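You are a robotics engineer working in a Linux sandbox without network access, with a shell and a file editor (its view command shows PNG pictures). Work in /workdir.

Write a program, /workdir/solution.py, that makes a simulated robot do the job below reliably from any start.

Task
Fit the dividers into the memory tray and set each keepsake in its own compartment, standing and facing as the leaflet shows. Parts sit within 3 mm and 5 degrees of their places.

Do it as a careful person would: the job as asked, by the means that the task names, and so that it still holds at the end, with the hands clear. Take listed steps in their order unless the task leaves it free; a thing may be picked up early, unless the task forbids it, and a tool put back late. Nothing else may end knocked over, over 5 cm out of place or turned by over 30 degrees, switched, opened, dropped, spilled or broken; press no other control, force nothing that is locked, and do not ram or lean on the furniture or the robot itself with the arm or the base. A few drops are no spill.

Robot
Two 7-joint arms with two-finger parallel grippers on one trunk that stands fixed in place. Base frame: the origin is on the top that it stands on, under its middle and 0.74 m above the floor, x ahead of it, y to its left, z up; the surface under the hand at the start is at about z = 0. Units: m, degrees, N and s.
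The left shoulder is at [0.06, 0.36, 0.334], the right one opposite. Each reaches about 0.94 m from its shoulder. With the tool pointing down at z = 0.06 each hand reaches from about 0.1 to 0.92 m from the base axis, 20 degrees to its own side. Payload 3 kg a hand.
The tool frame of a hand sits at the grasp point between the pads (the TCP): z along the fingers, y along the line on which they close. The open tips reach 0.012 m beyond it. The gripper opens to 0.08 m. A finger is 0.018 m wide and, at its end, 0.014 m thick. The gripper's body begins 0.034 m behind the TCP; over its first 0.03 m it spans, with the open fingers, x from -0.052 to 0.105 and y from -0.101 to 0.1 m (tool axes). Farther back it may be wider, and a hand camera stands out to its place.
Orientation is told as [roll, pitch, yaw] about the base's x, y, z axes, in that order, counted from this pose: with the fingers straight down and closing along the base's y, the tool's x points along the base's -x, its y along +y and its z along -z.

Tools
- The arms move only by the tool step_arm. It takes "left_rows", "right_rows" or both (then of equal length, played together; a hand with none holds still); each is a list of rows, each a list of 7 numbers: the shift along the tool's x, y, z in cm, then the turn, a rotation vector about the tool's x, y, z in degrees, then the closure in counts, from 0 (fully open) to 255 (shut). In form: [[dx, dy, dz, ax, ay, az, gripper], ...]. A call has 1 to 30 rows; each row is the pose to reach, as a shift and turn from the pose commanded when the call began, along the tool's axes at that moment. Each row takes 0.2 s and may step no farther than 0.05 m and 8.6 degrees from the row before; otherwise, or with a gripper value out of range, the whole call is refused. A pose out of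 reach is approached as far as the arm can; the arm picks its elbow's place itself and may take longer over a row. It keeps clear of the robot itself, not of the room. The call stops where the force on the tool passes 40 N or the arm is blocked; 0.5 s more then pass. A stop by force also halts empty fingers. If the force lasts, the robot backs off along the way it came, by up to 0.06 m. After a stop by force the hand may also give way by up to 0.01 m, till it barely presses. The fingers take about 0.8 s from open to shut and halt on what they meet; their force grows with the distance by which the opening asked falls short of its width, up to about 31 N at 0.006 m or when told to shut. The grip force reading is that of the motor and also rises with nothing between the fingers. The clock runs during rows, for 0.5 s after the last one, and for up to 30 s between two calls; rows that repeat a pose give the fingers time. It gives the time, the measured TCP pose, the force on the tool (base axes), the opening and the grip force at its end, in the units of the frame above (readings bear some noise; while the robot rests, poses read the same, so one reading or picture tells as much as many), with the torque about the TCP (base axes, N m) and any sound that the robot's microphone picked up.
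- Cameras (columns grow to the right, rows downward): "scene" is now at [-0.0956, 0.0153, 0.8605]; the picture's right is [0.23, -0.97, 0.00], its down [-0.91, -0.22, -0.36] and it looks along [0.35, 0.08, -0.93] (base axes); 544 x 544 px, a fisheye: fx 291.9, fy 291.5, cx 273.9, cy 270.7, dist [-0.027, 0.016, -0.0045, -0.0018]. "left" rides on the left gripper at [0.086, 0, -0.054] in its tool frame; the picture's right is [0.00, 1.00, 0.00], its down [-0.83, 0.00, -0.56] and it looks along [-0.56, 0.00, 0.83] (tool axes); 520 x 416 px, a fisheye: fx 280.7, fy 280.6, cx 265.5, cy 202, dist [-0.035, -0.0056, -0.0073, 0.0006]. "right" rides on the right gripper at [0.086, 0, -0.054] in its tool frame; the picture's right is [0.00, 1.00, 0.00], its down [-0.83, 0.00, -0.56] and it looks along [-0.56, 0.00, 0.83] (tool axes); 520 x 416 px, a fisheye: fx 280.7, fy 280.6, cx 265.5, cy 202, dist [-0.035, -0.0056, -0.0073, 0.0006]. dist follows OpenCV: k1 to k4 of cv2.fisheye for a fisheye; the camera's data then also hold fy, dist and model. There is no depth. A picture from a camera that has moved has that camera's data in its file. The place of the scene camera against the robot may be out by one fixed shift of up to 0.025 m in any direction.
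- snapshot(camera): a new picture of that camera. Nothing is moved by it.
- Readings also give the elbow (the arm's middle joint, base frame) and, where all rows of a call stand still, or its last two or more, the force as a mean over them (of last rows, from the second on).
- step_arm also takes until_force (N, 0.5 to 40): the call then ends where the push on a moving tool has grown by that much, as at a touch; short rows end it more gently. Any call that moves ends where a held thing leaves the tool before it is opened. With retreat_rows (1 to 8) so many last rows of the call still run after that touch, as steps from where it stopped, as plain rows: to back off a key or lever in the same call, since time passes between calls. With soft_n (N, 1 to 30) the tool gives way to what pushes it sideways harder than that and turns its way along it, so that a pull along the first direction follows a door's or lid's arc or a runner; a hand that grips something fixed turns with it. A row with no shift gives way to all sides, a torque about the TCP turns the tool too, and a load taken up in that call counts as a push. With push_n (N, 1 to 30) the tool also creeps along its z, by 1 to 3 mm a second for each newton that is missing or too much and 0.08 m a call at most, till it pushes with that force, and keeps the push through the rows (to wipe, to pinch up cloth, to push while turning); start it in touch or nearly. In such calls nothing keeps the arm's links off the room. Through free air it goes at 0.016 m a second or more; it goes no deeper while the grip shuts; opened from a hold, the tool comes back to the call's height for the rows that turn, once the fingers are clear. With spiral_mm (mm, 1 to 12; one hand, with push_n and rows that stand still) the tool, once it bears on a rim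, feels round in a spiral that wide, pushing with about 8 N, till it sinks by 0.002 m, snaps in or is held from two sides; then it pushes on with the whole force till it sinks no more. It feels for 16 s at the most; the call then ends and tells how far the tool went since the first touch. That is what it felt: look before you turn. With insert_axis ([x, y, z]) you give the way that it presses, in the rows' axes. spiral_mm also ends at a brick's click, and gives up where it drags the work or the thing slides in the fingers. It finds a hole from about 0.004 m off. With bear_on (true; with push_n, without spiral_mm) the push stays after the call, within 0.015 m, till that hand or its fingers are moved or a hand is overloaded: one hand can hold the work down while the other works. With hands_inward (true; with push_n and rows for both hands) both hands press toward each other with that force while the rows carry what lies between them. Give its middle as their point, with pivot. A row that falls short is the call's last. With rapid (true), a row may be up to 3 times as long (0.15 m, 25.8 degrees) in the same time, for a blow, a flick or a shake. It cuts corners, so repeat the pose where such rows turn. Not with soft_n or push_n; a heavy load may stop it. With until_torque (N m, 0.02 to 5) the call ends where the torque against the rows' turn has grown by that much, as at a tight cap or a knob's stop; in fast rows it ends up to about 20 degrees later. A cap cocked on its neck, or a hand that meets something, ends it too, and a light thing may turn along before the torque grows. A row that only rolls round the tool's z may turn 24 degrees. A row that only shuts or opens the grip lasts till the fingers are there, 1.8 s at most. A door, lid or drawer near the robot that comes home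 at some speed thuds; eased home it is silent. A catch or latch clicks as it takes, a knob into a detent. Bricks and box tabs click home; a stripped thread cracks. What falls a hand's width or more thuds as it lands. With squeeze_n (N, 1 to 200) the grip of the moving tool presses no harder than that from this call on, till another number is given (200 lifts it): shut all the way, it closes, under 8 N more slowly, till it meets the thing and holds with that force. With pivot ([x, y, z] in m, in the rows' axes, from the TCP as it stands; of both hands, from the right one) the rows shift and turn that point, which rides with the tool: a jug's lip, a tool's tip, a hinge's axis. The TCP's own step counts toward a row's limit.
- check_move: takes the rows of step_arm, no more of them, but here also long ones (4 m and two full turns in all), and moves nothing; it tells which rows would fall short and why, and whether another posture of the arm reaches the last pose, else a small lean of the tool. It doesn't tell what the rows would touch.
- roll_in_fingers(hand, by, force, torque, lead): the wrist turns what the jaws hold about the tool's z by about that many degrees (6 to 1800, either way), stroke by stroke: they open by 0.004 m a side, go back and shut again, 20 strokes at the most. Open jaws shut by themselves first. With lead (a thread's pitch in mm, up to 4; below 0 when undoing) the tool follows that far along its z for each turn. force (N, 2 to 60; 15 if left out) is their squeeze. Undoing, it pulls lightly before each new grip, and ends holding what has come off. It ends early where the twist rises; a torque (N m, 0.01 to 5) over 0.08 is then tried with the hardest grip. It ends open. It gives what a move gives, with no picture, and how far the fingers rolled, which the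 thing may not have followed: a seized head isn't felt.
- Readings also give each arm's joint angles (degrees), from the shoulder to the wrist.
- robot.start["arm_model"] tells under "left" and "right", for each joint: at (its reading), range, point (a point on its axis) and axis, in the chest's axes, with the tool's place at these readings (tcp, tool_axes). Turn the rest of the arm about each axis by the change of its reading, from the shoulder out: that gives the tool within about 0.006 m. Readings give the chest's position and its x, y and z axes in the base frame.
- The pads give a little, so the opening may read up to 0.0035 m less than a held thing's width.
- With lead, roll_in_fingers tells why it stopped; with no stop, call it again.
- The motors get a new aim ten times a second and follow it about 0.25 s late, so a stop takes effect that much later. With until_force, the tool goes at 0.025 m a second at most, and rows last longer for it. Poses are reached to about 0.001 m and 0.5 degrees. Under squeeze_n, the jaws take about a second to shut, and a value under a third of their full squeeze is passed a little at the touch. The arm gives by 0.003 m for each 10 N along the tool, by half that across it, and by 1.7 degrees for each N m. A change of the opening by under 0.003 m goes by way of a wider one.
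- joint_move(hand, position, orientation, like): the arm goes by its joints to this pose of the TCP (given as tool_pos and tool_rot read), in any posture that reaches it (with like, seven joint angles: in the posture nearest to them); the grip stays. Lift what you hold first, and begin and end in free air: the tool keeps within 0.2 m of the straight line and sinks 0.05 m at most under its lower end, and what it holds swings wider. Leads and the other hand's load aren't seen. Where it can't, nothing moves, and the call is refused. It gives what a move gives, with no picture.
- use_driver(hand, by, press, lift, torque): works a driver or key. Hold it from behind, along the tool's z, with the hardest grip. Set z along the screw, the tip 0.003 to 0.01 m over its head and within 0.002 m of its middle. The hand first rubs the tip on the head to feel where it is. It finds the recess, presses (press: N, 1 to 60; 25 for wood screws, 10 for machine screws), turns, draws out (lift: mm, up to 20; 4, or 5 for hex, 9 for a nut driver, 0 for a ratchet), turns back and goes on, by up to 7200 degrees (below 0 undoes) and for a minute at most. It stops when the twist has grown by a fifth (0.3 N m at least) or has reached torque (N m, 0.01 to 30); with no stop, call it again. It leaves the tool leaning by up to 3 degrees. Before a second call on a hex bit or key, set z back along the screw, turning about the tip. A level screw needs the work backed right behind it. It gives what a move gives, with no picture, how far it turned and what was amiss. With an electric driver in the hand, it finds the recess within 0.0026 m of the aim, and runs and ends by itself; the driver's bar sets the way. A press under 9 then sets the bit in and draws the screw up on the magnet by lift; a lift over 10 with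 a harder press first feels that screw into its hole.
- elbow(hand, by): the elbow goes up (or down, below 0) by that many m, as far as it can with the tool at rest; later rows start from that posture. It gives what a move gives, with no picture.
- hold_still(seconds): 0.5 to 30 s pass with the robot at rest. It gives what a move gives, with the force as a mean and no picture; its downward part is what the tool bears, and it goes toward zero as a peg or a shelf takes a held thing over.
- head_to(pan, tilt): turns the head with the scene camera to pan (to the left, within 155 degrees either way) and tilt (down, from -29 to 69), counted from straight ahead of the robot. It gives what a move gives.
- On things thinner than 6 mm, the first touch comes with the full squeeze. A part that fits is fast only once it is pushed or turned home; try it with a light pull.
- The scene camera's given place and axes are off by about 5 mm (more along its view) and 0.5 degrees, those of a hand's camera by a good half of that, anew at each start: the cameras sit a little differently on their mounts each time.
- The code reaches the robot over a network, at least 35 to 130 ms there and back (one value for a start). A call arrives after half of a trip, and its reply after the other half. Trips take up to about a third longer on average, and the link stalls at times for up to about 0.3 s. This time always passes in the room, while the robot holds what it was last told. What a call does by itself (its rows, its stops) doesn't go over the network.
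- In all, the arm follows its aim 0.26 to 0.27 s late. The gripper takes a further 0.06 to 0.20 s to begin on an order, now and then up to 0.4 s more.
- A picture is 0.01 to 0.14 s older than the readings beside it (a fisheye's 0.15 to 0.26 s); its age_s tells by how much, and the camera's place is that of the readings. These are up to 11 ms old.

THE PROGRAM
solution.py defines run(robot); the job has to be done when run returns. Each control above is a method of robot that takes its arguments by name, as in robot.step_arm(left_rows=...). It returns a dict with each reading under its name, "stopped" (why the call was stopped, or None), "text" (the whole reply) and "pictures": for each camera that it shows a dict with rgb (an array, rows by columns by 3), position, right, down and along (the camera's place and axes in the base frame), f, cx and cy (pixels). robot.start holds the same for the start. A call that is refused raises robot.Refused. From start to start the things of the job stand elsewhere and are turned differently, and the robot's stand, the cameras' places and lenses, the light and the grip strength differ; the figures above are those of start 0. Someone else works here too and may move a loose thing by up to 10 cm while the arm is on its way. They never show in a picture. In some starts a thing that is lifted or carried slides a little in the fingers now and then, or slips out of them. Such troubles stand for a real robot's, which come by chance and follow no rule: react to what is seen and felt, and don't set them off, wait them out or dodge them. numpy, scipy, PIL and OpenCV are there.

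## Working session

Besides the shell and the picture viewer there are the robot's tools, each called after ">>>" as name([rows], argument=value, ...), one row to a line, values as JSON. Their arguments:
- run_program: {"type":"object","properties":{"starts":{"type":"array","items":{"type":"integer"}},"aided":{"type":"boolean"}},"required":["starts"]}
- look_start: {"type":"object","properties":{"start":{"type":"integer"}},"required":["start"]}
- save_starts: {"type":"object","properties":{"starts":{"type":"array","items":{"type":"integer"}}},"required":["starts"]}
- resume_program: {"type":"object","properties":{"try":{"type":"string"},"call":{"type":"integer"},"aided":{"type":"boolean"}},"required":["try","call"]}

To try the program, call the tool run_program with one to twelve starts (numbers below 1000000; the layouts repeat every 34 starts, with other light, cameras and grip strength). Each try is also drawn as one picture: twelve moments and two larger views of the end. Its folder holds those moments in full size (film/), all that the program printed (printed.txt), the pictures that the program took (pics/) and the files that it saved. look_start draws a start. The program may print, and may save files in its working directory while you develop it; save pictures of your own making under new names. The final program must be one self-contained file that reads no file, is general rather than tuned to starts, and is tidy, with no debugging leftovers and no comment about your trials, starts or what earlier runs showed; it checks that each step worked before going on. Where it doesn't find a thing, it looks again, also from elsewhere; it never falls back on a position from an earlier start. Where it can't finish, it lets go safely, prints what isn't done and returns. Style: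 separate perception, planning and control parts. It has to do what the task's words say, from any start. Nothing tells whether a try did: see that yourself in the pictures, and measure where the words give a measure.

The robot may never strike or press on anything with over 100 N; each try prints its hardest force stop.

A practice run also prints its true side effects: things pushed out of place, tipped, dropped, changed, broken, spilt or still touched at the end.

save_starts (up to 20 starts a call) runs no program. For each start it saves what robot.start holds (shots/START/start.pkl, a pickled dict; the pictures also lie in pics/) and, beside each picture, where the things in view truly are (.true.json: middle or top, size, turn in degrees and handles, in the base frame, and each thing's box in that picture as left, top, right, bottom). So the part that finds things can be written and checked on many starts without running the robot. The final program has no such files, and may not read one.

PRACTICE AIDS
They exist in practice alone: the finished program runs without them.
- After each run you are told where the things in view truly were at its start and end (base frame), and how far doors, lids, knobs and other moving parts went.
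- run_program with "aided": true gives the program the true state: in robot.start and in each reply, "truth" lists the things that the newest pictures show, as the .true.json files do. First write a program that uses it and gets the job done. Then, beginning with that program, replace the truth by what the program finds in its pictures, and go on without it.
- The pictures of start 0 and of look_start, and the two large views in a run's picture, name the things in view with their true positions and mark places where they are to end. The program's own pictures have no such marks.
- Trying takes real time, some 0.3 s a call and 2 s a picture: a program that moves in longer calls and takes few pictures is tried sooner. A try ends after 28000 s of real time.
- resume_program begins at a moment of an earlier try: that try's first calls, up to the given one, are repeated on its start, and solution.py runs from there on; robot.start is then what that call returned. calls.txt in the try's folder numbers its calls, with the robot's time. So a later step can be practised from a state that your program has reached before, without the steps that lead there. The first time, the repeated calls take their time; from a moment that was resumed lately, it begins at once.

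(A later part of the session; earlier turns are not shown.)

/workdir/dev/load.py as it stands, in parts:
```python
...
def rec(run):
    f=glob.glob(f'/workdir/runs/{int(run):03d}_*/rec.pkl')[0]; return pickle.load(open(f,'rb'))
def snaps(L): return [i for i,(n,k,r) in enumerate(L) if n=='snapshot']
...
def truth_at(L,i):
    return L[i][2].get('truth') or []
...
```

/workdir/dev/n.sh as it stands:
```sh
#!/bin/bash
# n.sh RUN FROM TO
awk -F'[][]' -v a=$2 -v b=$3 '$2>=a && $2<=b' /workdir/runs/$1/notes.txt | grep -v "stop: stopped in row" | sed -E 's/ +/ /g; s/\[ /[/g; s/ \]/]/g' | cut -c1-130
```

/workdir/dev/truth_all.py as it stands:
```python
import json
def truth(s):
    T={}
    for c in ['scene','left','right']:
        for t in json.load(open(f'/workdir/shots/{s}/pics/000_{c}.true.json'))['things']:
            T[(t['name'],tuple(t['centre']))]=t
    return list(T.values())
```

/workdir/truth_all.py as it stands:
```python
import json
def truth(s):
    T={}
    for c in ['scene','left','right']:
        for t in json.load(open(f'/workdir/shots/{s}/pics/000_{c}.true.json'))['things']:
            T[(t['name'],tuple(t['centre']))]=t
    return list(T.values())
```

```bash
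cd /workdir; sed -n 330,751p src/c_perception.py
```

```text
    return frames


def vote(view, solid, frame, scene, spread, axes=np.eye(4), pivot=None):
    """The pose, within about the spread along the axes, whose edges the view supports best."""
    outline = Outline(view, solid, frame, scene)
    pivot = pose(apply(frame, solid.centre) if pivot is None else pivot, axes[:3, :3])
    random, best = np.random.default_rng(0), np.zeros((1, 6))
    for scale in (1, 0.3, 0.12):
        steps = scale * random.normal(size=(500, 6)) * (spread > 0)
        tried = np.vstack([best, best[np.arange(len(steps)) % len(best)] + steps])
        frames = pivot @ twists(tried * spread) @ inverse(pivot) @ frame
        order = np.argsort(0.004 * np.linalg.norm(tried, axis=1) - outline.support(frames))
        best = tried[order[:10]]
    return frames[order[0]]


def fit_edges(views, solid, frame, scene, spread=SLIDE_ON_TABLE, axes=np.eye(4),
              reaches=(6, 4, 2.5, 2), apparent=None, bias=None):
    """Moves the solid, by about the spread along the axes, till its edges lie on the views'.

    Given the solid's apparent pose in each view, the camera's mount is fitted too. The bias tells
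    how many pixels off each edge is known to lie. Gives the pose and the share of edges that fit.
    """
    camera, calibrate = views[0].camera, apparent is not None
    pivot = pose(apply(frame, solid.centre), axes[:3, :3])
    spreads = np.concatenate([spread, MOUNT_SPREAD * calibrate])
    free = np.flatnonzero(spreads)
    bias = np.zeros(len(solid.edge_points)) if bias is None else bias

    def unpack(values):
        full = np.zeros(12)
        full[free] = values * spreads[free]
        mount = twist(full[6:]) if calibrate else camera.mount_error
        return pivot @ twist(full[:6]) @ inverse(pivot) @ frame, mount

    def residuals(values, matches):
        placed, camera.mount_error = unpack(values)
        misses = []
        for outline, pixels, found in matches:
            shown = outline.view.project(apply(placed, outline.points))
            misses.append((np.sum((shown - pixels) * outline.across, axis=1) + bias[outline.index])[found])
        return np.concatenate([*misses, values])

    values = np.zeros(len(free))
    for reach in reaches:
        placed, camera.mount_error = unpack(values)
        shown, apparent = apparent or [placed] * len(views), None
        outlines = [Outline(view, solid, seen, scene) for view, seen in zip(views, shown)]
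        matches = [(outline, *outline.match(seen, reach)) for outline, seen in zip(outlines, shown)]
        result = least_squares(residuals, values, args=(matches,), loss="cauchy", f_scale=reach / 4, max_nfev=15)
        values = result.x
    placed, camera.mount_error = unpack(values)
    sought = sum(len(outline.index) for outline in outlines)
    return placed, np.sum(np.abs(result.fun[:-len(free)]) < 1) / max(sought, 1)


def search(view, solid, frames, scene, reach):
    """The best sighting of the solid near any of these poses, which lie at one place."""
    return Patch(view, apply(frames[0], solid.centre), solid.radius, solid.grain, reach, scene).best(solid, frames)


def sharpen(view, solid, frame, scene):
    """Refines the pose of a standing solid by its edges."""
    slack = max(1.5 * solid.grain, view.pixel_size(frame[:3, 3]))
    frame = vote(view, solid, frame, scene, np.array([slack, slack, 0, 0, 0, slack / solid.radius]))
    frame, share = fit_edges([view], solid, frame, scene, reaches=(3, 2, 2))
    sharp = Patch(view, apply(frame, solid.centre), solid.radius, solid.grain, 0, scene).judge(solid, frame)
    sharp.edge_share = share
    return sharp


def right_way_round(views, part, frame, expected):
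    """The pose of a part, turned by half if it is a photo whose print shows so; in doubt, as expected."""
    def warmth(way):
        colours = np.array([view.colours(view.project(apply(way, part.warm_patch))) for view in views])
        return np.mean(colours @ (1, 0, -1)) + 3 * way[:3, 0] @ expected[:3, 0]

    return frame if part.warm_patch is None else max(frame, frame @ flat_pose(0, 0, 180), key=warmth)


def sunk_by(solid, frames, scene):
    """How deep the solid would lie in the table or in (solid, pose) pairs, at each of these poses."""
    points = carried(frames, solid.skin[0][:30])
    gaps = [points[..., 2], *(body.distance(apply(inverse(place), points)) for body, place in scene)]
    return -np.min(gaps, axis=(0, -1))


def guess_poses(patches, solid, spot, scene):
    """The poses, lying any way, that the patches of several views speak for most near a spot in the first."""
    def weigh(frames):
        frames = frames @ pose(-solid.centre)
        sunk = np.maximum(sunk_by(solid, frames, nearby) - 2.5 * MM, 0)
        return sum(patch.weigh(solid, frames) for patch in patches) - 60 * sunk

    nearby = [(body, place) for body, place in scene
              if body.distance(apply(inverse(place), spot[:3, 3])) < 2 * solid.radius]
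    random, count, halves = np.random.default_rng(0), 16000, (solid.high - solid.low) / 2
    frames, sight = np.tile(spot, (count, 1, 1)), spot[:3, 3] - patches[0].view.origin
    frames[:, :3, 3] += random.uniform(-0.018, 0.03, (count, 1)) * sight / sight[2]
    frames[:, :3, 3] += random.normal(0, 0.005, (count, 3))
    if solid.is_long:
        (yaws, pitches), rolls = random.normal(0, 3.5, (2, count)), random.uniform(0, 360, count)
        frames[:, :3, :3] = spot[:3, :3] @ turn("z", yaws) @ turn("y", pitches) @ turn("x", rolls)
        frames[:, :3, 3] += frames[:, :3, 0] * random.uniform(-0.8, 0.8, (count, 1)) * solid.radius
    else:
        frames[:, :3, :3] = Rotation.random(count, random).as_matrix()
    scores = np.concatenate([weigh(chunk) for chunk in np.split(frames, 16)])
    stride = np.array([4 if solid.is_long else 1, 1, 1, *1.5 / np.sqrt(halves @ halves - halves ** 2)])
    for count, shift in zip(np.geomspace(300, 20, 16).astype(int), np.geomspace(0.006, 0.0007, 16)):
        shape = count, 1500 // count
        steps = random.normal(0, shift, (*shape, 6)) * stride * (random.random((*shape, 6)) < 0.6)
        steps[:, 0] = 0
        tried = frames[np.argsort(-scores)[:count], None] @ twists(steps.reshape(-1, 6)).reshape(*shape, 4, 4)
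        scores = weigh(tried.reshape(-1, 4, 4)).reshape(shape)
        frames, scores = tried[np.arange(count), scores.argmax(axis=1)], scores.max(axis=1)
    distinct = []
    for frame in frames[np.argsort(-scores)]:
        if all(np.any(np.greater(difference(frame, known), (0.003, 8))) for known in distinct):
            distinct.append(frame)
    if solid.is_long:   # only its notches tell which edge is which
        distinct = [frame @ pose(rotation=turn("x", roll)) for frame in distinct for roll in (0, 180)]
    return distinct[:8] @ pose(-solid.centre)


def locate(views, part, spot, scene):
    """The part's pose, however it lies, if the views show it near a spot in the first of them; else None."""
    def sighting(guess, spread):
        frame, share = fit_edges(views, solid, guess, scene, spread, guess, (4, 3, 2, 2))
        judged = [patch.judge(solid, frame) for patch in patches]
        share *= np.interp(sunk_by(solid, frame, scene), (3 * MM, 9 * MM), (1, 0))
        return Sighting(frame, *np.mean([(one.evidence, one.clarity, one.visible) for one in judged], axis=0), share)

    solid = part.solid
    tumbling = TUMBLING_OF_LONG if solid.is_long else TUMBLING
    patches = [Patch(view, spot[:3, 3], solid.radius, solid.grain, solid.radius + 0.02, scene) for view in views]
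    best = max(sighting(part.face_up(guess), tumbling) for guess in guess_poses(patches, solid, spot, scene))
    for view in views:
        best = max(best, sighting(vote(view, solid, best.pose, scene, tumbling, best.pose), tumbling))
    x, y, z = apply(best.pose, solid.centre) - turn("z", yaw_of(best.pose)) @ solid.centre
    upright = flat_pose(x, y, yaw_of(best.pose), min(LEVELS, key=lambda height: abs(height - z)))
    if tilt_of(best.pose) < 25:
        standing = sighting(sharpen(views[-1], solid, upright, scene).pose, SLIDE_ON_TABLE)
        best = standing if standing.merit > 0.85 * best.merit else best
        best.pose = right_way_round(views, part, best.pose, best.pose)
    elif not part.is_divider:
        best = max(best, sighting(seek(views[-1], part, upright, scene, 0.01).pose, SLIDE_ON_TABLE))
    print("  locate", part.name, (apply(best.pose, solid.centre) * 1000).round(1), round(yaw_of(best.pose)), "tilt", round(tilt_of(best.pose)), f"c{best.clarity:.1f} v{best.visible:.2f} e{best.edge_share:.2f} s{sunk_by(solid, best.pose, scene) * 1000:.1f}", len(views))  # dbg
    sure = best.edge_share > 0.45 if best.clarity > 2 else best.clarity > 0.3 and best.edge_share * best.visible > 0.55
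    return best.pose if sure else None


class Held:
    """A part in the fingers. Its edges as they looked when it was gripped show how it has slid since."""

    def __init__(self, view, solid, frame, scene):
        self.solid, tool = solid, view.tool
        before = frame  # dbg
        frame, _ = fit_edges([view], solid, frame, scene, GRIPPING, flat_pose(0, 0, yaw_of(tool)), (4, 2.5, 2))
        print("  ref", ((frame - before)[:3, 3] @ tool[:3, :3] * 1000).round(1), round(wrap(yaw_of(frame) - yaw_of(before)), 1))  # dbg
        self.pose = inverse(tool) @ frame
        self.first = self.pose  # dbg
        outline = Outline(view, self.solid, frame, scene)
        pixels, found = outline.match(frame, 2)
        misses = np.sum((pixels - view.project(apply(frame, outline.points))) * outline.across, axis=1)
        self.bias = np.zeros(len(self.solid.edge_points))
        self.bias[outline.index] = misses * found

    def measure(self, view, scene):
        """Brings the part's pose in the tool's frame up to date; tells whether it could be made out."""
        tool, solid = view.tool, self.solid
        best = fit_edges([view], solid, tool @ self.pose, scene, SETTLING, tool, (2, 2), bias=self.bias)
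        shares = [round(best[1], 2)]  # dbg
        for scale in (1, 2.5, 1):
            voted = vote(view, solid, best[0], scene, scale * SLIDE_IN_FINGERS, tool, tool[:3, 3])
            slid = fit_edges([view], solid, voted, scene, 2 * SETTLING, tool, (3, 2, 2), bias=self.bias)
            best = slid if slid[1] > best[1] + 0.06 else best
            shares.append(round(slid[1], 2))  # dbg
            if best[1] > 0.75:
                break
        self.pose = inverse(tool) @ best[0]
        print("  held", ((apply(self.pose, solid.centre) - apply(self.first, solid.centre)) * 1000).round(1), rotation_vector(self.pose @ inverse(self.first)).round(1), *shares)  # dbg
        return best[1] > 0.3


def find_spots(view, scene, height=0.012):
    """The middles of spots on the table that are neither mat nor explained by the scene."""
    stride = 1 if view.tool is None else 2
    pixels, shape = view.grid(stride), view.rgb[::stride, ::stride].shape[:2]
    ground = view.ground(pixels, height)
    odd = view.table.holds(view.ground(pixels), 0.015) & (-view.rays(pixels)[:, 2] > 0.45)
    odd[odd] = view.paint_costs(pixels[odd], [MAT])[:, 0] > 0.7 * MISFIT
    known = np.zeros_like(odd)
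    known[odd] = ~view.usable(pixels[odd]) | (view.trace(pixels[odd], scene)[1] != MAT)
    odd = odd.reshape(shape) & ~ndimage.binary_dilation(known.reshape(shape), iterations=2)
    labels, count = ndimage.label(ndimage.binary_opening(ndimage.binary_closing(odd), np.ones((2, 2))))
    spots = []
    for label in 1 + np.flatnonzero(np.bincount(labels.ravel(), minlength=count + 1)[1:] >= 12):
        points = ground[labels.ravel() == label]
        if len(points) * (stride * view.pixel_size(points.mean(axis=0))) ** 2 > 1.2e-4:
            spots.append(points.mean(axis=0))
    return spots


def measure_table(view):
    """The extent of the mat in a picture from the head."""
    pixels = view.grid(2)
    shape = view.rgb[::2, ::2].shape[:2]
    mat = (view.paint_costs(pixels, [MAT])[:, 0] < 3) & view.usable(pixels)
    mat[mat] = view.trace(pixels[mat], [])[1] == MAT
    labels, _ = ndimage.label(ndimage.binary_opening(mat.reshape(shape)))
    areas = np.bincount(labels.ravel())
    points = view.ground(pixels[(labels.ravel() > 0) & (areas[labels.ravel()] > 150)])
    return Table(*np.percentile(points[:, :2], [0.1, 99.9], axis=0))


def seek(view, part, frame, scene, reach):
    """The best sighting of the part within reach of a pose; a standing keepsake may have been turned."""
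    yaws = [0] if part.period == ROUND or part.is_divider or tilt_of(frame) > 1 else range(0, part.period, 8)
    rough = search(view, part.solid, [frame @ flat_pose(0, 0, yaw) for yaw in yaws], scene, reach)
    sighting = max(sharpen(view, part.solid, guess, scene) for guess in (rough.pose, frame))
    return replace(sighting, pose=right_way_round([view], part, sighting.pose, frame))


def identify(view, part, frame, scene, reach):
    """The part's pose, if the view shows it within reach of this one; else None."""
    sighting = seek(view, part, frame, scene, reach)
    print("  see", part.name, (sighting.pose[:3, 3] * 1000).round(1), round(yaw_of(sighting.pose), 2), f"c{sighting.clarity:.1f} v{sighting.visible:.2f} e{sighting.edge_share:.2f}")  # dbg
    return sighting.pose if sighting.clarity > 0.3 and sighting.edge_share > 0.5 else None


class Scene:
    """Where the things are believed to be, and the ways to find that out from a view."""

    def __init__(self):
        self.table = Table()
        self.tray, self.holder = Thing("tray", TRAY), Thing("holder", HOLDER, 180)
        self.leaflet = Thing("leaflet", LEAFLET)
        self.parts = leaflet_steps()

    def solids(self, *without):
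        return [(thing.solid, thing.pose) for thing in (self.tray, self.holder, self.leaflet, *self.parts)
                if thing.pose is not None and thing not in without]

    def target(self, part):
        return self.tray.pose @ part.place

    def misfit(self, part):
        """How far a part is from its place, as a share of what is allowed. A divider can only stand too high."""
        error = inverse(self.target(part)) @ part.turned_like(part.pose, self.target(part))
        if part.is_divider:
            return (error[2, 3] + abs(error[2, 0]) * part.solid.high[0]) / SHIFT_ALLOWED
        return max(np.linalg.norm(error[:3, 3]) / SHIFT_ALLOWED, abs(yaw_of(error)) / TURN_ALLOWED)

    def in_compartment(self, part):
        return part.pose is not None and part.stands and difference(part.pose, self.target(part))[0] < 0.025

    def contents(self, thing):
        return [part for part in self.parts if part.pose is not None and thing.covers(part.pose[:3, 3])]

    def loose(self):
        """The keepsakes that are not in the tray."""
        return [part for part in self.parts if not part.is_divider and part not in self.contents(self.tray)]

    def shift(self, thing, frame):
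        """Moves the tray or the holder, with what is in it."""
        for part in self.contents(thing):
            part.pose = frame @ inverse(thing.pose) @ part.pose
        thing.pose = frame

    def in_sight(self, view, points):
        """Which of these points on the table the view shows well."""
        pixels = view.project(points)
        depth, _, _ = view.trace(pixels, self.solids(*self.loose()))
        return (view.usable(pixels) & (depth > np.linalg.norm(points - view.origin, axis=1) - 0.04)
                & (-view.rays(pixels)[:, 2] > 0.5))

    def open_between(self, eye, point, *more):
        """Whether the line of sight is steep, and clear of the stand, the leaflet and more (solid, pose) pairs."""
        line = np.linspace(eye, point + 0.03 * unit(eye - point), 30)
        gaps = [solid.distance(apply(inverse(frame), line))
                for solid, frame in ((STAND, np.eye(4)), (LEAFLET, self.leaflet.pose), *more)]
        return np.min(gaps) > 0.008 and unit(eye - point)[2] > 0.5

    def open_points(self):
        """Points all over the mat, where it isn't covered by the robot or the leaflet."""
        points = self.table.points(0.03)
        gaps = [solid.distance(apply(inverse(frame), points + (0, 0, 0.005)))
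                for solid, frame in ((LEAFLET, self.leaflet.pose), (STAND, np.eye(4)))]
        return points[np.min(gaps, axis=0) > 0.01]

    def suspects(self, view, part):
        """The spots in a view at which a lost part may lie."""
        under = np.array([*view.origin[:2], 0.02])
        return Patch(view, under, 0, 0.0025, 0.36, self.solids(part)).suspects(part.solid, part.last_place)

    def confirm(self, view, part, reach):
        """Measures a part near where it is believed to be; tells whether it is there."""
        frame = identify(view, part, part.pose, self.solids(part), reach)
        if frame is not None:
            part.pose = frame
        return frame is not None

    def follow_tray(self, view, *more):
        """Measures the tray afresh; tells whether it is still about there."""
        others = [*self.solids(self.tray), *more]
        frame, share = fit_edges([view], TRAY, self.tray.pose, others, reaches=(4, 2.5, 2))
        if share < 0.7:
            found = sharpen(view, TRAY, search(view, TRAY, [self.tray.pose], others, 0.02).pose, others)
            frame, share = max((frame, share), (found.pose, found.edge_share), key=lambda fit: fit[1])
        print("  tray", (frame[:2, 3] * 1000).round(1), round(yaw_of(frame), 2), round(share, 2))  # dbg
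        if share > 0.45:
            self.shift(self.tray, frame)
        return share > 0.45

    def track(self, view, thing):
        """Finds the tray or the holder in a picture from the head, after it may have been moved."""
        others, before = self.solids(thing, *self.contents(thing)), thing.pose
        frames = [thing.pose @ flat_pose(0, 0, yaw) for yaw in range(-45, 46, 3)]
        self.shift(thing, search(view, thing.solid, frames, others, 0.12).pose)
        frame = sharpen(view, thing.solid, thing.pose, self.solids(thing)).pose
        self.shift(thing, before if np.all(np.less(difference(frame, before), (0.005, 2))) else frame)
        print("  track", thing.name, (frame[:2, 3] * 1000).round(1), round(yaw_of(frame), 1), np.round(difference(frame, before), 4))  # dbg

    def examine(self, view, part):
        """Measures a part that has been put in its place; tells whether it could be made out."""
        solid, others, place = part.solid, self.solids(part), part.turned_like(self.target(part), part.pose)
        spread = SLIDE_IN_SLOTS if part.is_divider else SLIDE_IN_COMPARTMENT
        voted = vote(view, solid, place, others, spread, place)
        frame, share = fit_edges([view], solid, voted, others, spread, place, (3, 2, 2))
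        first = share  # dbg
        if part.is_divider:
            home, home_share = fit_edges([view], solid, place, others, PLAY_IN_SLOTS, place, (2, 2))
            if home_share > share - 0.12:
                frame, share = home, home_share
        elif share < 0.78:
            found = seek(view, part, place, others, 0.015)
            if found.edge_share > share + 0.06:
                frame, share = found.pose, found.edge_share
        frame = right_way_round([view], part, frame, place)
        error = inverse(self.target(part)) @ part.turned_like(frame, self.target(part))  # dbg
        print("  error", part.name, (error[:3, 3] * 1000).round(1), rotation_vector(error).round(1), round(first, 2), round(share, 2))  # dbg
        if share > 0.6:
            part.pose = frame
        return share > 0.6

    def sweep(self, view, thing, centre, reach, yaws):
        """The best sighting of the thing, standing on the table within reach of a point."""
        others = self.solids(thing)
        sighting = search(view, thing.solid, [flat_pose(*centre[:2], yaw) for yaw in yaws], others, reach)
        x, y, yaw = *sighting.pose[:2, 3], yaw_of(sighting.pose)
        return search(view, thing.solid, [flat_pose(x, y, yaw + more) for more in range(-6, 7, 2)],
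                      others, thing.solid.radius / 3)

    def find_furniture(self, view):
        """Finds the mat, the tray, the leaflet and the holder in a picture from the head."""
        self.table = view.table = measure_table(view)
        self.tray.pose = self.leaflet.pose = self.holder.pose = None
        middle = (self.table.low + self.table.high) / 2
        tray = self.sweep(view, self.tray, middle, 0.5, range(0, 360, 8))
        self.tray.pose = sharpen(view, TRAY, tray.pose, self.solids()).pose
        back = self.table.high[0] - LEAFLET.high[1]
        self.leaflet.pose = max((self.sweep(view, self.leaflet, (back, y), 0.1, (-100, -90, -80))
                                 for y in np.arange(self.table.low[1] + 0.25, self.table.high[1] - 0.1, 0.2)),
                                key=lambda sighting: sighting.evidence).pose
        holder = self.sweep(view, Thing("holder", LOADED_HOLDER), middle, 0.6, range(0, 180, 8))
        self.holder.pose = sharpen(view, LOADED_HOLDER, holder.pose, self.solids()).pose

    def find_dividers(self, view):
        """Tells the long dividers in the holder from the short ones."""
        def length_gain(seat):
            patch = Patch(view, apply(seat, LONG_DIVIDER.centre), 0.05, 0.0028, 0.09, self.solids(*dividers))
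            return patch.judge(LONG_DIVIDER, seat).evidence - patch.judge(SHORT_DIVIDER, seat).evidence

        dividers = [part for part in self.parts if part.is_divider]
        seats = [self.holder.pose @ flat_pose(0, y * MM, 0, GROOVE_FLOOR * MM) for y in GROOVES]
        for divider, seat in zip(dividers, sorted(seats, key=length_gain, reverse=True)):
            divider.pose = seat

    def apparent_tray(self, view):
        """Where the tray seems to be to a camera that isn't quite where it is believed to be."""
        others = self.solids(self.tray)
        seen = self.sweep(view, self.tray, self.tray.pose[:3, 3], 0.05, [yaw_of(self.tray.pose)]).pose
        seen = vote(view, TRAY, seen, others, SEEMING, pivot=seen[:3, 3])
        return fit_edges([view], TRAY, seen, others, SLIDE_IN_SPACE, reaches=(4, 3, 2))[0]

    def align_hand(self, views):
        """Measures the tray and the mount of a hand's camera from several views; tells whether they agree."""
        apparent = [self.apparent_tray(view) for view in views]
        frame, share = fit_edges(views, TRAY, flat_pose(*apparent[0][:2, 3], yaw_of(apparent[0])),
                                 self.solids(self.tray), reaches=(6, 6, 4, 2.5, 2), apparent=apparent)
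        print(len(views), "calibrated", round(share, 2), frame[:2, 3], round(yaw_of(frame), 2), views[0].camera.mount_error[:3, 3] * 1000, rotation_vector(views[0].camera.mount_error))  # dbg
        self.tray.pose = frame
        return share > 0.75

    def align_head(self, view):
        """Corrects the place of the head's camera by the tray, as the hands have measured it."""
        for _ in range(2):
            view.camera.shift += self.tray.pose[:3, 3] - self.apparent_tray(view)[:3, 3]

    def survey(self, view):
        """Names the spots on the table, and so finds the loose keepsakes that the view shows."""
        def near(frame, point):
            return frame is not None and np.linalg.norm((frame[:3, 3] - point)[:2]) < 0.025

        loose = self.loose()
        others = self.solids(*loose)
        patches = [(spot, Patch(view, spot, 0.034, 0.0019, 0.014, others)) for spot in find_spots(view, others)]
        sightings = [[patch.best(part.solid, [flat_pose(*spot[:2], yaw) for yaw in range(0, part.period, 24)])
                      for part in loose] for spot, patch in patches]
        weights = np.array([sighting.evidence * (sighting.clarity > 0.15) for row in sightings for sighting in row])
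        weights = weights.reshape(len(patches), len(loose))
        for row, column in zip(*linear_sum_assignment(weights, maximize=True)):
            part, sighting = loose[column], sightings[row][column]
            frame = sighting.pose if weights[row, column] else None
            if frame is not None and view.tool is not None:
                frame = identify(view, part, frame, others, 0.004) if sighting.visible > 0.6 else None
            if frame is not None:
                for mistaken in loose:
                    if near(mistaken.pose, frame[:3, 3]):
                        mistaken.pose = None
                part.pose = frame
```

```bash
cd /workdir; dev/n.sh 034_start305 274 380; cd dev; export OMP_NUM_THREADS=1 OPENBLAS_NUM_THREADS=1; cat > t_305.py <<'E'
from load import *
L=pickle.load(open('/workdir/runs/034_start305/rec.pkl','rb'))
print(snaps(L)[40:120])
for i in snaps(L):
    if 195<i<400:
        print(i,[ (np.round(np.array(t['centre'])*1000,0),t.get('tilt'),t['yaw'],np.round(np.array(t['foot_top_z'])*1000)) for t in truth_at(L,i) if t['name']=='short divider' and (t.get('tilt') or t['foot_top_z'][0]>0.01 or t['foot_top_z'][0]<0.003)])
E
python t_305.py
```

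```text
[274] over [1.5 0.1 26.9 1.2 0.5 38.2] [-0.6 0.2 0.4] [-0.01 0.02 -0.01]
[275] end0 0 [0.7 0.8 22.8 0.5 1.2 31.8] [0. -0.7 5.1] [-0.02 0.4 0.04]
[276] end0 2 [0.5 -0.4 19.5 0.2 0.3 30.8] [-0.1 -0.4 0.2] [-0.03 0. 0.03]
[277] over [-1.2 -0.6 17.5 -1.5 0.5 27.1] [4. -0.6 1.8] [-0.04 0. 0.1]
[278] end1 0 [-2.1 -0.3 17.6 -2.2 0.3 20.6] [2.7 -0.5 2.5] [-0.05 0.07 0.08]
[280] home [-1.9 -0.5 11.4 -1.9 0.2 11.4] [-0.2 -0.1 0.1] [0.01 -0.02 0.02]
[283] home [0.3 0.7 11.2 0.3 0.4 11.2] [-2.3 -2.1 0.1] [0. 0. 0.04]
[286] home [-0.4 0.3 11.1 -0.4 -0.4 11.4] [0.9 -0.2 0.8] [0.03 0.02 0.06]
[289] home [0.3 0.5 11.5 0.2 0.6 10.8] [0.2 1.5 0.3] [0.01 -0.06 0.]
[292] home [0.7 -0.5 11.3 0.7 -0.8 11.] [-0.4 0.7 -0.4] [0.01 0.03 0.01]
[295] tray [358.3 62.4] 95.76 0.93
[299] level [-11.6 6.8 23.3 -11.6 7.1 23.6] [0.2 0.1 0.3] [-0. -0.02 -0.01]
[304] gauge [4.2 6.3 20.3 2.7 6.9 43.8] [0.4 0.3 0.2] [-0.02 0. 0.01]
[305] tray [359.1 61.8] 95.83 0.85
[305] offset -0.5
[308] over [1.2 0.2 27.2 0.8 -0.8 39.1] [0.6 -0.3 -0.4] [-0. -0.01 0.]
[309] end0 0 [1.2 -0.1 24. 0.9 -1.7 33.9] [2.2 -0.3 4.9] [0.03 0.38 -0.05]
[310] end0 2 [0.8 -0.2 21.3 0.5 -0.9 31.9] [-0.5 -0.1 4.6] [0.02 0.32 -0.02]
[311] end0 3.5 [1.8 -0.9 17.6 1.4 -1.7 30.5] [-0.2 0. -0.2] [0.01 -0.02 0.]
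[312] over [-0.4 -0.3 16. -0.7 -1. 27.6] [3.5 0.5 0.5] [-0.05 -0.03 -0.03]
[313] end1 0 [-0.8 -0.3 16.5 -0.9 -0.8 23.8] [0.1 -0.7 5.9] [-0.01 -0.4 -0.01]
[314] end1 2 [-1.2 -0.4 15.4 -1.2 -1. 19.7] [0.4 0.7 0.] [-0.01 0. 0.1]
[316] home [-0.5 -0.5 11.3 -0.5 -0.7 12.3] [0.2 -0.5 0.8] [-0.01 0.02 0.]
[319] home [-0.3 -0.2 11.6 -0.3 -0.6 11.6] [0.5 -0.2 1.3] [0.01 0.05 -0.02]
[322] home [0. 0.1 11.7 0. 0.1 11.7] [-1.7 -0.1 1.] [-0.01 0.03 0.03]
[325] home [-0.4 -0.4 11.7 -0.4 -0.5 11.4] [0.7 0.1 0.3] [-0.01 0. -0.02]
[328] home [0.5 0.3 11.7 0.5 0.2 11.7] [0.1 0.4 -0.6] [0.02 0.02 0.01]
[331] tray [358.1 61.4] 95.67 0.91
[335] level [-9.5 6.6 23.9 -9.5 7. 23.6] [0.3 -0.3 0.] [0.03 0.01 0.]
[340] gauge [3.5 7.2 19.5 1.9 6.8 44.] [0.5 0.1 0.] [0. 0.04 0.01]
[341] tray [359. 61.4] 95.55 0.87
[341] offset 0.3
[344] over [1.2 0.7 26.5 0.8 0.6 38.1] [0.6 -0.2 -0.4] [0.02 -0.02 0.02]
[345] end0 0 [0.4 1.2 23.9 0.2 0.5 32.9] [0.5 0.2 4.5] [0.04 0.34 -0.03]
[346] end0 2 [0. 1. 21.4 -0.2 1.2 30.7] [1.1 -1.4 3.8] [0.02 0.4 0.09]
[347] end0 3.5 [0.7 -0. 17. 0.3 -0.1 28.6] [-0.1 0.2 -0.3] [0. 0.02 0.03]
[348] over [0.1 0.6 16.4 -0.3 0.7 28.4] [5.8 -1.9 5.1] [-0.03 -0.06 0.16]
[349] end1 0 [-0.8 0.5 17.5 -1. 1.3 25.4] [4.5 -3.3 8.6] [-0.04 -0.41 0.13]
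[350] end1 2 [-1.3 0.8 17. -1.4 0.9 22.] [3.1 -2.5 6.1] [-0.07 -0.41 0.21]
[351] end1 3.5 [-2.2 0.3 16.2 -2.2 0.2 17.5] [-0.2 -2.7 -0.6] [-0.02 -0.01 0.17]
[353] home [-1.5 0.1 11.8 -1.5 0.1 12.1] [-0.1 -0.4 -0.1] [-0.04 -0.01 0.02]
[356] home [0.2 0.7 11.9 0.2 0.9 11.6] [-2.6 0.3 -1.2] [0.03 0.09 -0.01]
[359] home [-0.4 0.6 11.7 -0.4 0.9 11.7] [0.1 0.8 1.7] [0. 0.01 -0.02]
[362] home [0.1 -0.3 11.9 0.1 -0.3 11.9] [-0.5 2.4 -0.4] [0.03 0.02 -0.01]
[365] home [0.2 -0.4 11.7 0.2 -0.5 11.7] [-0.2 0.7 1.3] [0. 0.04 0.02]
[367] short divider: it doesn't find its slots
[370] tray [357.6 62.4] 95.35 0.92
[374] level [-10.7 7.9 24.6 -10.7 7.6 23.9] [-0.2 0.4 0.8] [-0. 0.09 0.02]
[379] gauge [4.3 6.5 18.5 2.8 6.2 43.] [-0.4 0. 0.4] [0.01 -0.04 0.01]
[380] tray [357.9 62.] 95.27 0.9
[380] offset 0.0
[255, 262, 272, 295, 305, 331, 341, 370, 380, 402, 412, 437, 447, 486, 489, 492, 502, 512, 527, 531, 534, 537, 547, 557, 572, 576, 581, 584, 593, 603, 628, 638, 662, 672, 698, 708, 719, 729, 753, 763, 797, 800, 803, 812, 822, 848, 858, 881, 891, 917, 927, 951, 961, 986, 996, 1035]
201 [(array([261., 308.,  13.]), 115, -96.0, array([ 0., 26.])), (array([286., 368.,  18.]), 9, -95.0, array([ 6., 30.]))]
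205 [(array([261., 308.,  13.]), 115, -96.0, array([ 0., 26.])), (array([286., 368.,  18.]), 9, -95.0, array([ 6., 30.]))]
208 [(array([261., 308.,  13.]), 115, -96.0, array([ 0., 26.])), (array([286., 368.,  18.]), 9, -95.0, array([ 6., 30.]))]
211 [(array([261., 308.,  13.]), 115, -96.0, array([ 0., 26.])), (array([286., 368.,  18.]), 9, -95.0, array([ 6., 30.]))]
214 [(array([261., 308.,  13.]), 115, -96.0, array([ 0., 26.])), (array([286., 368.,  18.]), 9, -95.0, array([ 6., 30.]))]
217 [(array([261., 308.,  13.]), 115, -96.0, array([ 0., 26.])), (array([286., 368.,  18.]), 9, -95.0, array([ 6., 30.]))]
229 [(array([259., 311.,  11.]), 75, -95.0, array([ 0., 22.])), (array([286., 368.,  18.]), 9, -95.0, array([ 6., 30.]))]
232 [(array([259., 311.,  11.]), 75, -95.0, array([ 0., 22.])), (array([286., 368.,  18.]), 9, -95.0, array([ 6., 30.]))]
250 [(array([451.,  -1., 251.]), 132, -60.0, array([241., 260.])), (array([286., 368.,  18.]), 9, -96.0, array([ 6., 30.]))]
255 [(array([446.,  -4., 251.]), 123, -69.0, array([235., 266.])), (array([286., 368.,  18.]), 9, -96.0, array([ 6., 30.]))]
262 [(array([383.,   2., 101.]), 170, -174.0, array([ 74., 129.])), (array([286., 368.,  18.]), 9, -96.0, array([ 6., 30.]))]
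272 [(array([364.,  -6.,  54.]), 172, -174.0, array([28., 79.])), (array([286., 368.,  18.]), 9, -96.0, array([ 6., 30.]))]
295 [(array([384.,   3., 100.]), 180, -174.0, array([ 87., 113.])), (array([286., 368.,  18.]), 9, -96.0, array([ 6., 30.]))]
305 [(array([363.,  -6.,  53.]), 173, -174.0, array([30., 77.])), (array([286., 368.,  18.]), 9, -96.0, array([ 6., 30.]))]
331 [(array([385.,   3., 100.]), 179, -174.0, array([ 87., 113.])), (array([286., 368.,  18.]), 9, -96.0, array([ 6., 30.]))]
341 [(array([363.,  -7.,  53.]), 173, -174.0, array([29., 78.])), (array([286., 368.,  18.]), 9, -96.0, array([ 6., 30.]))]
370 [(array([384.,   2., 101.]), 178, -174.0, array([ 86., 115.])), (array([286., 368.,  18.]), 9, -96.0, array([ 6., 30.]))]
380 [(array([362.,  -6.,  53.]), 172, -175.0, array([28., 78.])), (array([286., 368.,  18.]), 9, -96.0, array([ 6., 30.]))]
```

```bash
cd /workdir; cat src/b_kit.py
```

```text
# ======================================================================================
# The kit
# ======================================================================================

# Colours of upward faces as a camera without a colour cast sees them beside the mat.
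PAINTS = {
    "mat": (61, 80, 101), "walnut": (90, 68, 51), "lining": (184, 172, 150), "slot": (45, 34, 24),
    "pink": (174, 128, 143), "card": (70, 92, 124), "beech": (152, 128, 100), "oak": (100, 76, 55),
    "paper": (165, 160, 155), "white": (180, 176, 168), "navy": (42, 62, 108), "sky": (105, 134, 161),
    "sea": (67, 109, 117), "sand": (156, 136, 111), "orange": (148, 88, 56), "dusk": (70, 55, 66),
    "glow": (144, 98, 70), "yellow": (177, 148, 47), "red": (145, 48, 51), "teal": (40, 88, 90),
    "green": (62, 108, 62), "purple": (46, 30, 70), "brass": (106, 93, 56), "needle": (42, 44, 48),
    "glass": (134, 117, 90), "cork": (108, 82, 58), "hidden": (0, 0, 0),
}
PAINT_NAMES = list(PAINTS)
MAT, PAPER, HIDDEN = map(PAINT_NAMES.index, ("mat", "paper", "hidden"))

PITCH = 62          # from one compartment to the next, mm
FLOOR, RIM = 10, 34  # heights of the tray's floor and of its rim and fitted dividers, mm
DEPTH = RIM - FLOOR
SLOT_WIDTH, SLOT_DEPTH = 4.8, 4.6
END_IN_SLOT = 4     # so far a fitted divider reaches into either slot, mm
GROOVES = (-84, -42, 0, 42, 84)   # across the holder, mm
GROOVE_FLOOR, RIB_TOP = 6, 15
SHIFT_ALLOWED, TURN_ALLOWED = 3 * MM, 5   # how far from its place a part may sit


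def print_on(paint, outline, height, layer=1):
    """A flat print on a top face."""
    return paint, prism(outline, height - 0.5, height + 0.03 * layer)


def rectangle(x, y):
    return list(product(x, y))


def tray_solid(slots):
    half, deep = SLOT_WIDTH / 2, SLOT_DEPTH
    pieces = [("lining", box((-122, 122), (-91, 91), (0, FLOOR))),
              print_on("pink", rectangle((-58, -4), (35, 89)), FLOOR),
              print_on("card", rectangle((66, 120), (-89, -35)), FLOOR)]
    for s in (-1, 1):
        pieces += [("walnut", box((-135, 135), (91 * s, 104 * s), (0, RIM))),
                   ("walnut", box((122 * s, 135 * s), (-91, 91), (0, RIM)))]
        if slots:
            pieces += [("slot", box((x - half, x + half), (90.97 * s, (91 + deep) * s), (FLOOR, RIM + 0.03)))
                       for x in (-PITCH, 0, PITCH)]
            pieces += [("slot", box((121.97 * s, (122 + deep) * s), (y - half, y + half), (FLOOR, RIM + 0.03)))
                       for y in (-PITCH / 2, PITCH / 2)]
    return Solid(*pieces, spacing=3)


def divider_solid(length, notches, whole, notched):
    """A strip that is whole over one range of heights and notched over the other."""
    ends = [-length / 2, *(x + side for x in notches for side in (-2.4, 2.4)), length / 2]
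    teeth = [("beech", box(ends[i:i + 2], (-2, 2), notched)) for i in range(0, len(ends), 2)]
    return Solid(("beech", box((-length / 2, length / 2), (-2, 2), whole)), *teeth, spacing=2)


def holder_solid(loaded):
    pieces = [("oak", box((-60, 60), (y + 2.5 * s, y + 9 * s), (GROOVE_FLOOR, RIB_TOP)))
              for y in GROOVES for s in (-1, 1)]
    if loaded:
        pieces += [("beech", box((-95, 95), (y - 2, y + 2), (GROOVE_FLOOR, GROOVE_FLOOR + 24))) for y in GROOVES]
    return Solid(("oak", box((-60, 60), (-100, 100), (0, GROOVE_FLOOR))), *pieces, spacing=4)


def photo_solid(frame_paint, x, y, bands):
    """A framed photo of half sizes x and y; bands are (paint, lower edge, upper edge)."""
    return Solid((frame_paint, box((-x, x), (-y, y), (1.4, 17.3))),
                 print_on("white", rectangle((2 - x, x - 2), (2 - y, y - 2)), 17.8),
                 *(print_on(paint, rectangle((4.5 - x, x - 4.5), edges), 17.8, 2) for paint, *edges in bands))


def pointed(paint, angles, tip, root, spread, bottom, top):
    """Kites from the middle outward, such as the points of a star."""
    def at(radius, angle):
        return radius * np.cos(np.radians(angle)), radius * np.sin(np.radians(angle))
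    return [(paint, prism([(0, 0), at(root, a - spread), at(tip, a), at(root, a + spread)], bottom, top))
            for a in angles]


HALF_HEART = [(0, -15.5), (4.5, -10.3), (13.5, -2.5), (17.3, 2.5), (19, 8), (17.8, 13), (14.3, 16.3),
              (9, 17.4), (4, 15.5), (0, 10)]

TRAY = tray_solid(slots=True)
HOLDER, LOADED_HOLDER = holder_solid(loaded=False), holder_solid(loaded=True)
LEAFLET = Solid(("paper", np.vstack([box((-210, 210), (-96, 96), (0,)), box((-210, 210), (38, 42), (265,))])),
                spacing=10)
LONG_DIVIDER = divider_solid(252, (-PITCH, 0, PITCH), whole=(0, 12), notched=(12, 24))
SHORT_DIVIDER = divider_solid(190, (-PITCH / 2, PITCH / 2), whole=(12, 24), notched=(0, 12))

# The keepsakes as they show in pictures, where their lowest millimetre is lost in shadow.
BEACH_PHOTO = photo_solid("navy", 21.8, 16.8, [("sand", -12.3, -7), ("sea", -7, 2), ("sky", 2, 12.3)])
SUNSET_PHOTO = photo_solid("orange", 16.8, 21.8, [("dusk", -17.3, -3), ("glow", -3, 9), ("dusk", 9, 17.3)])
STAR = Solid(*pointed("yellow", range(90, 450, 72), 20, 10.8, 36, 1.3, 16.5))
HEART = Solid(*(("red", prism([(s * x, y) for x, y in HALF_HEART], 0.5, 16.5)) for s in (-1, 1)))
COMPASS = Solid(("brass", lathe((17.8, 0.8), (17.8, 15.4), (16.6, 17))), print_on("white", circle(15.1), 17),
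                *pointed("needle", range(0, 360, 90), 14.3, 3.3, 45, 16.5, 17.06))
BOAT = Solid(("teal", prism([(-20.5, 0), (20.5, 0), *rectangle((-10, 10), (-10.7, 10.7))], 1.3, 14)),
             ("white", box((-8, 8), (-6, 6), (14, 23.2))), ("teal", lathe((3, 23.2), (3, 30.7), sides=10)))
HUT = Solid(("green", np.vstack([box((-14.9, 14.9), (-13.8, 13.8), (1.1, 22.8)), box((0,), (-13.8, 13.8), (33.6,))])),
            ("white", box((-5, 5), (-14, 14), (1.1, 19))))
PAIL = Solid(("purple", lathe((12.4, 0.6), (16.4, 27.4))))
BOTTLE = Solid(("glass", lathe((12.2, 0.6), (12.4, 24.1), (7, 31))),
               ("glass", lathe((6.8, 31), (6.8, 36), sides=16)),
               ("cork", lathe((5.7, 36), (6.1, 41.6), sides=16)))
LIGHTHOUSE = Solid(("white", lathe((13, 0.7), (12, 8.2), sides=16)),
                   ("red", lathe((12, 8.2), (11.2, 16.2), sides=16)),
                   ("white", lathe((11.2, 16.2), (9.7, 32), sides=16)),
                   ("white", lathe((11, 32), (11, 34.2), sides=16)),
                   ("red", lathe((5.5, 34.2), (5.5, 40.6), sides=12)),
                   ("red", lathe((7.8, 40.6), (0.2, 46.8), sides=12)))

ROUND = 45   # the period of a round thing: the steps in which grips on it are tried


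@dataclass(frozen=True)
class Grip:
    """A way to hold a thing, in its own frame (mm): the pads close along y turned by angle."""
    width: float
    tips: float      # height of the fingertips over the thing's base
    angle: float = 0
    x: float = 0
    y: float = 0
    cost: float = 0  # of a grip that is only second best


@dataclass(eq=False)
class Thing:
    name: str
    solid: Solid
    period: int = 360    # the turn after which it looks the same
    pose: np.ndarray = None

    @property
    def centre(self):
        return apply(self.pose, self.solid.centre)

    @property
    def stands(self):
        return tilt_of(self.pose) < (15 if self.solid.is_long else 6)

    def covers(self, point, margin=0.0):
        """Whether a point lies over the thing, or within the margin of it."""
        return np.all(np.abs(apply(inverse(self.pose), point)[:2]) < self.solid.high[:2] + margin)

    def alike(self, frame):
        """The poses that can't be told from this one."""
        return [frame @ flat_pose(0, 0, angle) for angle in range(0, 360, self.period)]

    def turned_like(self, frame, model):
        """The pose that can't be told from the frame and is nearest to the model."""
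        angle = yaw_of(inverse(frame) @ model)
        return frame @ flat_pose(0, 0, angle if self.period == ROUND else angle - wrap(angle, self.period))


@dataclass(eq=False)
class Part(Thing):
    place: np.ndarray = None    # in the tray's frame
    grips: tuple = ()
    draggable: bool = False     # it is squat and has a level top, by which the fingertips can drag it
    warm_patch: np.ndarray = None   # points of a photo's print that are warmer in colour than those opposite
    fitted: bool = False
    last_place: np.ndarray = field(default_factory=lambda: np.array([0.35, 0.0, 0.0]))   # while its pose is unknown

    def lose(self):
        self.last_place, self.pose, self.fitted = self.centre, None, False

    @property
    def is_divider(self):
        return self.solid in (LONG_DIVIDER, SHORT_DIVIDER)

    def face_up(self, frame):
        """The pose, or the one turned over if that is more upright and the part is the same on both faces."""
        if self.solid in (STAR, HEART) and tilt_of(frame) > 90:
            return frame @ pose((0, 0, 2 * self.solid.centre[2]), turn("y", 180))
        return frame


def leaflet_steps():
    """The parts, in the order in which the leaflet has them fitted."""
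    def part(name, solid, period, column, row, *grips, yaw=0, **traits):
        place = flat_pose(column * PITCH * MM, row * PITCH * MM, yaw, FLOOR * MM)
        if 180 % period:
            grips += tuple(replace(grip, angle=grip.angle + 180) for grip in grips)
        return Part(name, solid, period, place=place, grips=grips, **traits)

    def along_top(*places):
        return [Grip(4, tips, x=x, cost=cost + more) for x, cost in places for tips, more in ((11, 0), (17, 7))]

    long_grips = along_top((0, 0), (-40, 2), (40, 3), (-93, 5), (93, 6))
    short_grips = along_top((-8, 0), (-62, 3), (62, 5))
    return [
        *(part("long divider", LONG_DIVIDER, 180, 0, row, *long_grips) for row in (0.5, -0.5)),
        *(part("short divider", SHORT_DIVIDER, 180, column, 0, *short_grips, yaw=90) for column in (-1, 0, 1)),
        part("beach photo", BEACH_PHOTO, 360, -1.5, 1, Grip(34, 7), Grip(44, 7, 90, cost=0.5), draggable=True,
             warm_patch=box(range(-12, 13, 2), (-11, -9.5, -8), [17.8]) * MM),
        part("star", STAR, 72, 0.5, 1, Grip(35, 6.5, y=2.5), draggable=True),
        part("lighthouse", LIGHTHOUSE, ROUND, 1.5, 1, Grip(22, 16), Grip(22, 26, cost=5)),
        part("boat", BOAT, 180, -1.5, 0, Grip(12, 16), Grip(16, 16, 90, cost=1), Grip(21.4, 7, cost=1),
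             Grip(12, 18.2, cost=3), Grip(6, 26, cost=8)),
        part("compass", COMPASS, 90, -0.5, 0, *(Grip(36, 6.5, angle) for angle in (0, 30, 60)), draggable=True),
        part("heart", HEART, 360, 0.5, 0, Grip(33, 6.5, 41, -3.3, 3.8), Grip(33, 6.5, -41, 3.3, 3.8),
             Grip(38, 6.5, 90, y=7, cost=1), Grip(33, 6.5, y=1, cost=2), draggable=True),
        part("beach hut", HUT, 180, 1.5, 0, Grip(28, 26), Grip(30, 12, 90, cost=6)),
        part("sand bottle", BOTTLE, ROUND, -1.5, -1, Grip(24.6, 9), Grip(13.6, 31.5, cost=5)),
        part("sunset photo", SUNSET_PHOTO, 360, -0.5, -1, Grip(34, 7, 90), Grip(44, 7, cost=0.5), draggable=True,
             warm_patch=box(range(-2, 11), (4, 5.5, 7), [17.8]) * MM),
        part("pail", PAIL, ROUND, 0.5, -1, Grip(33, 18.5), draggable=True),
    ]
```

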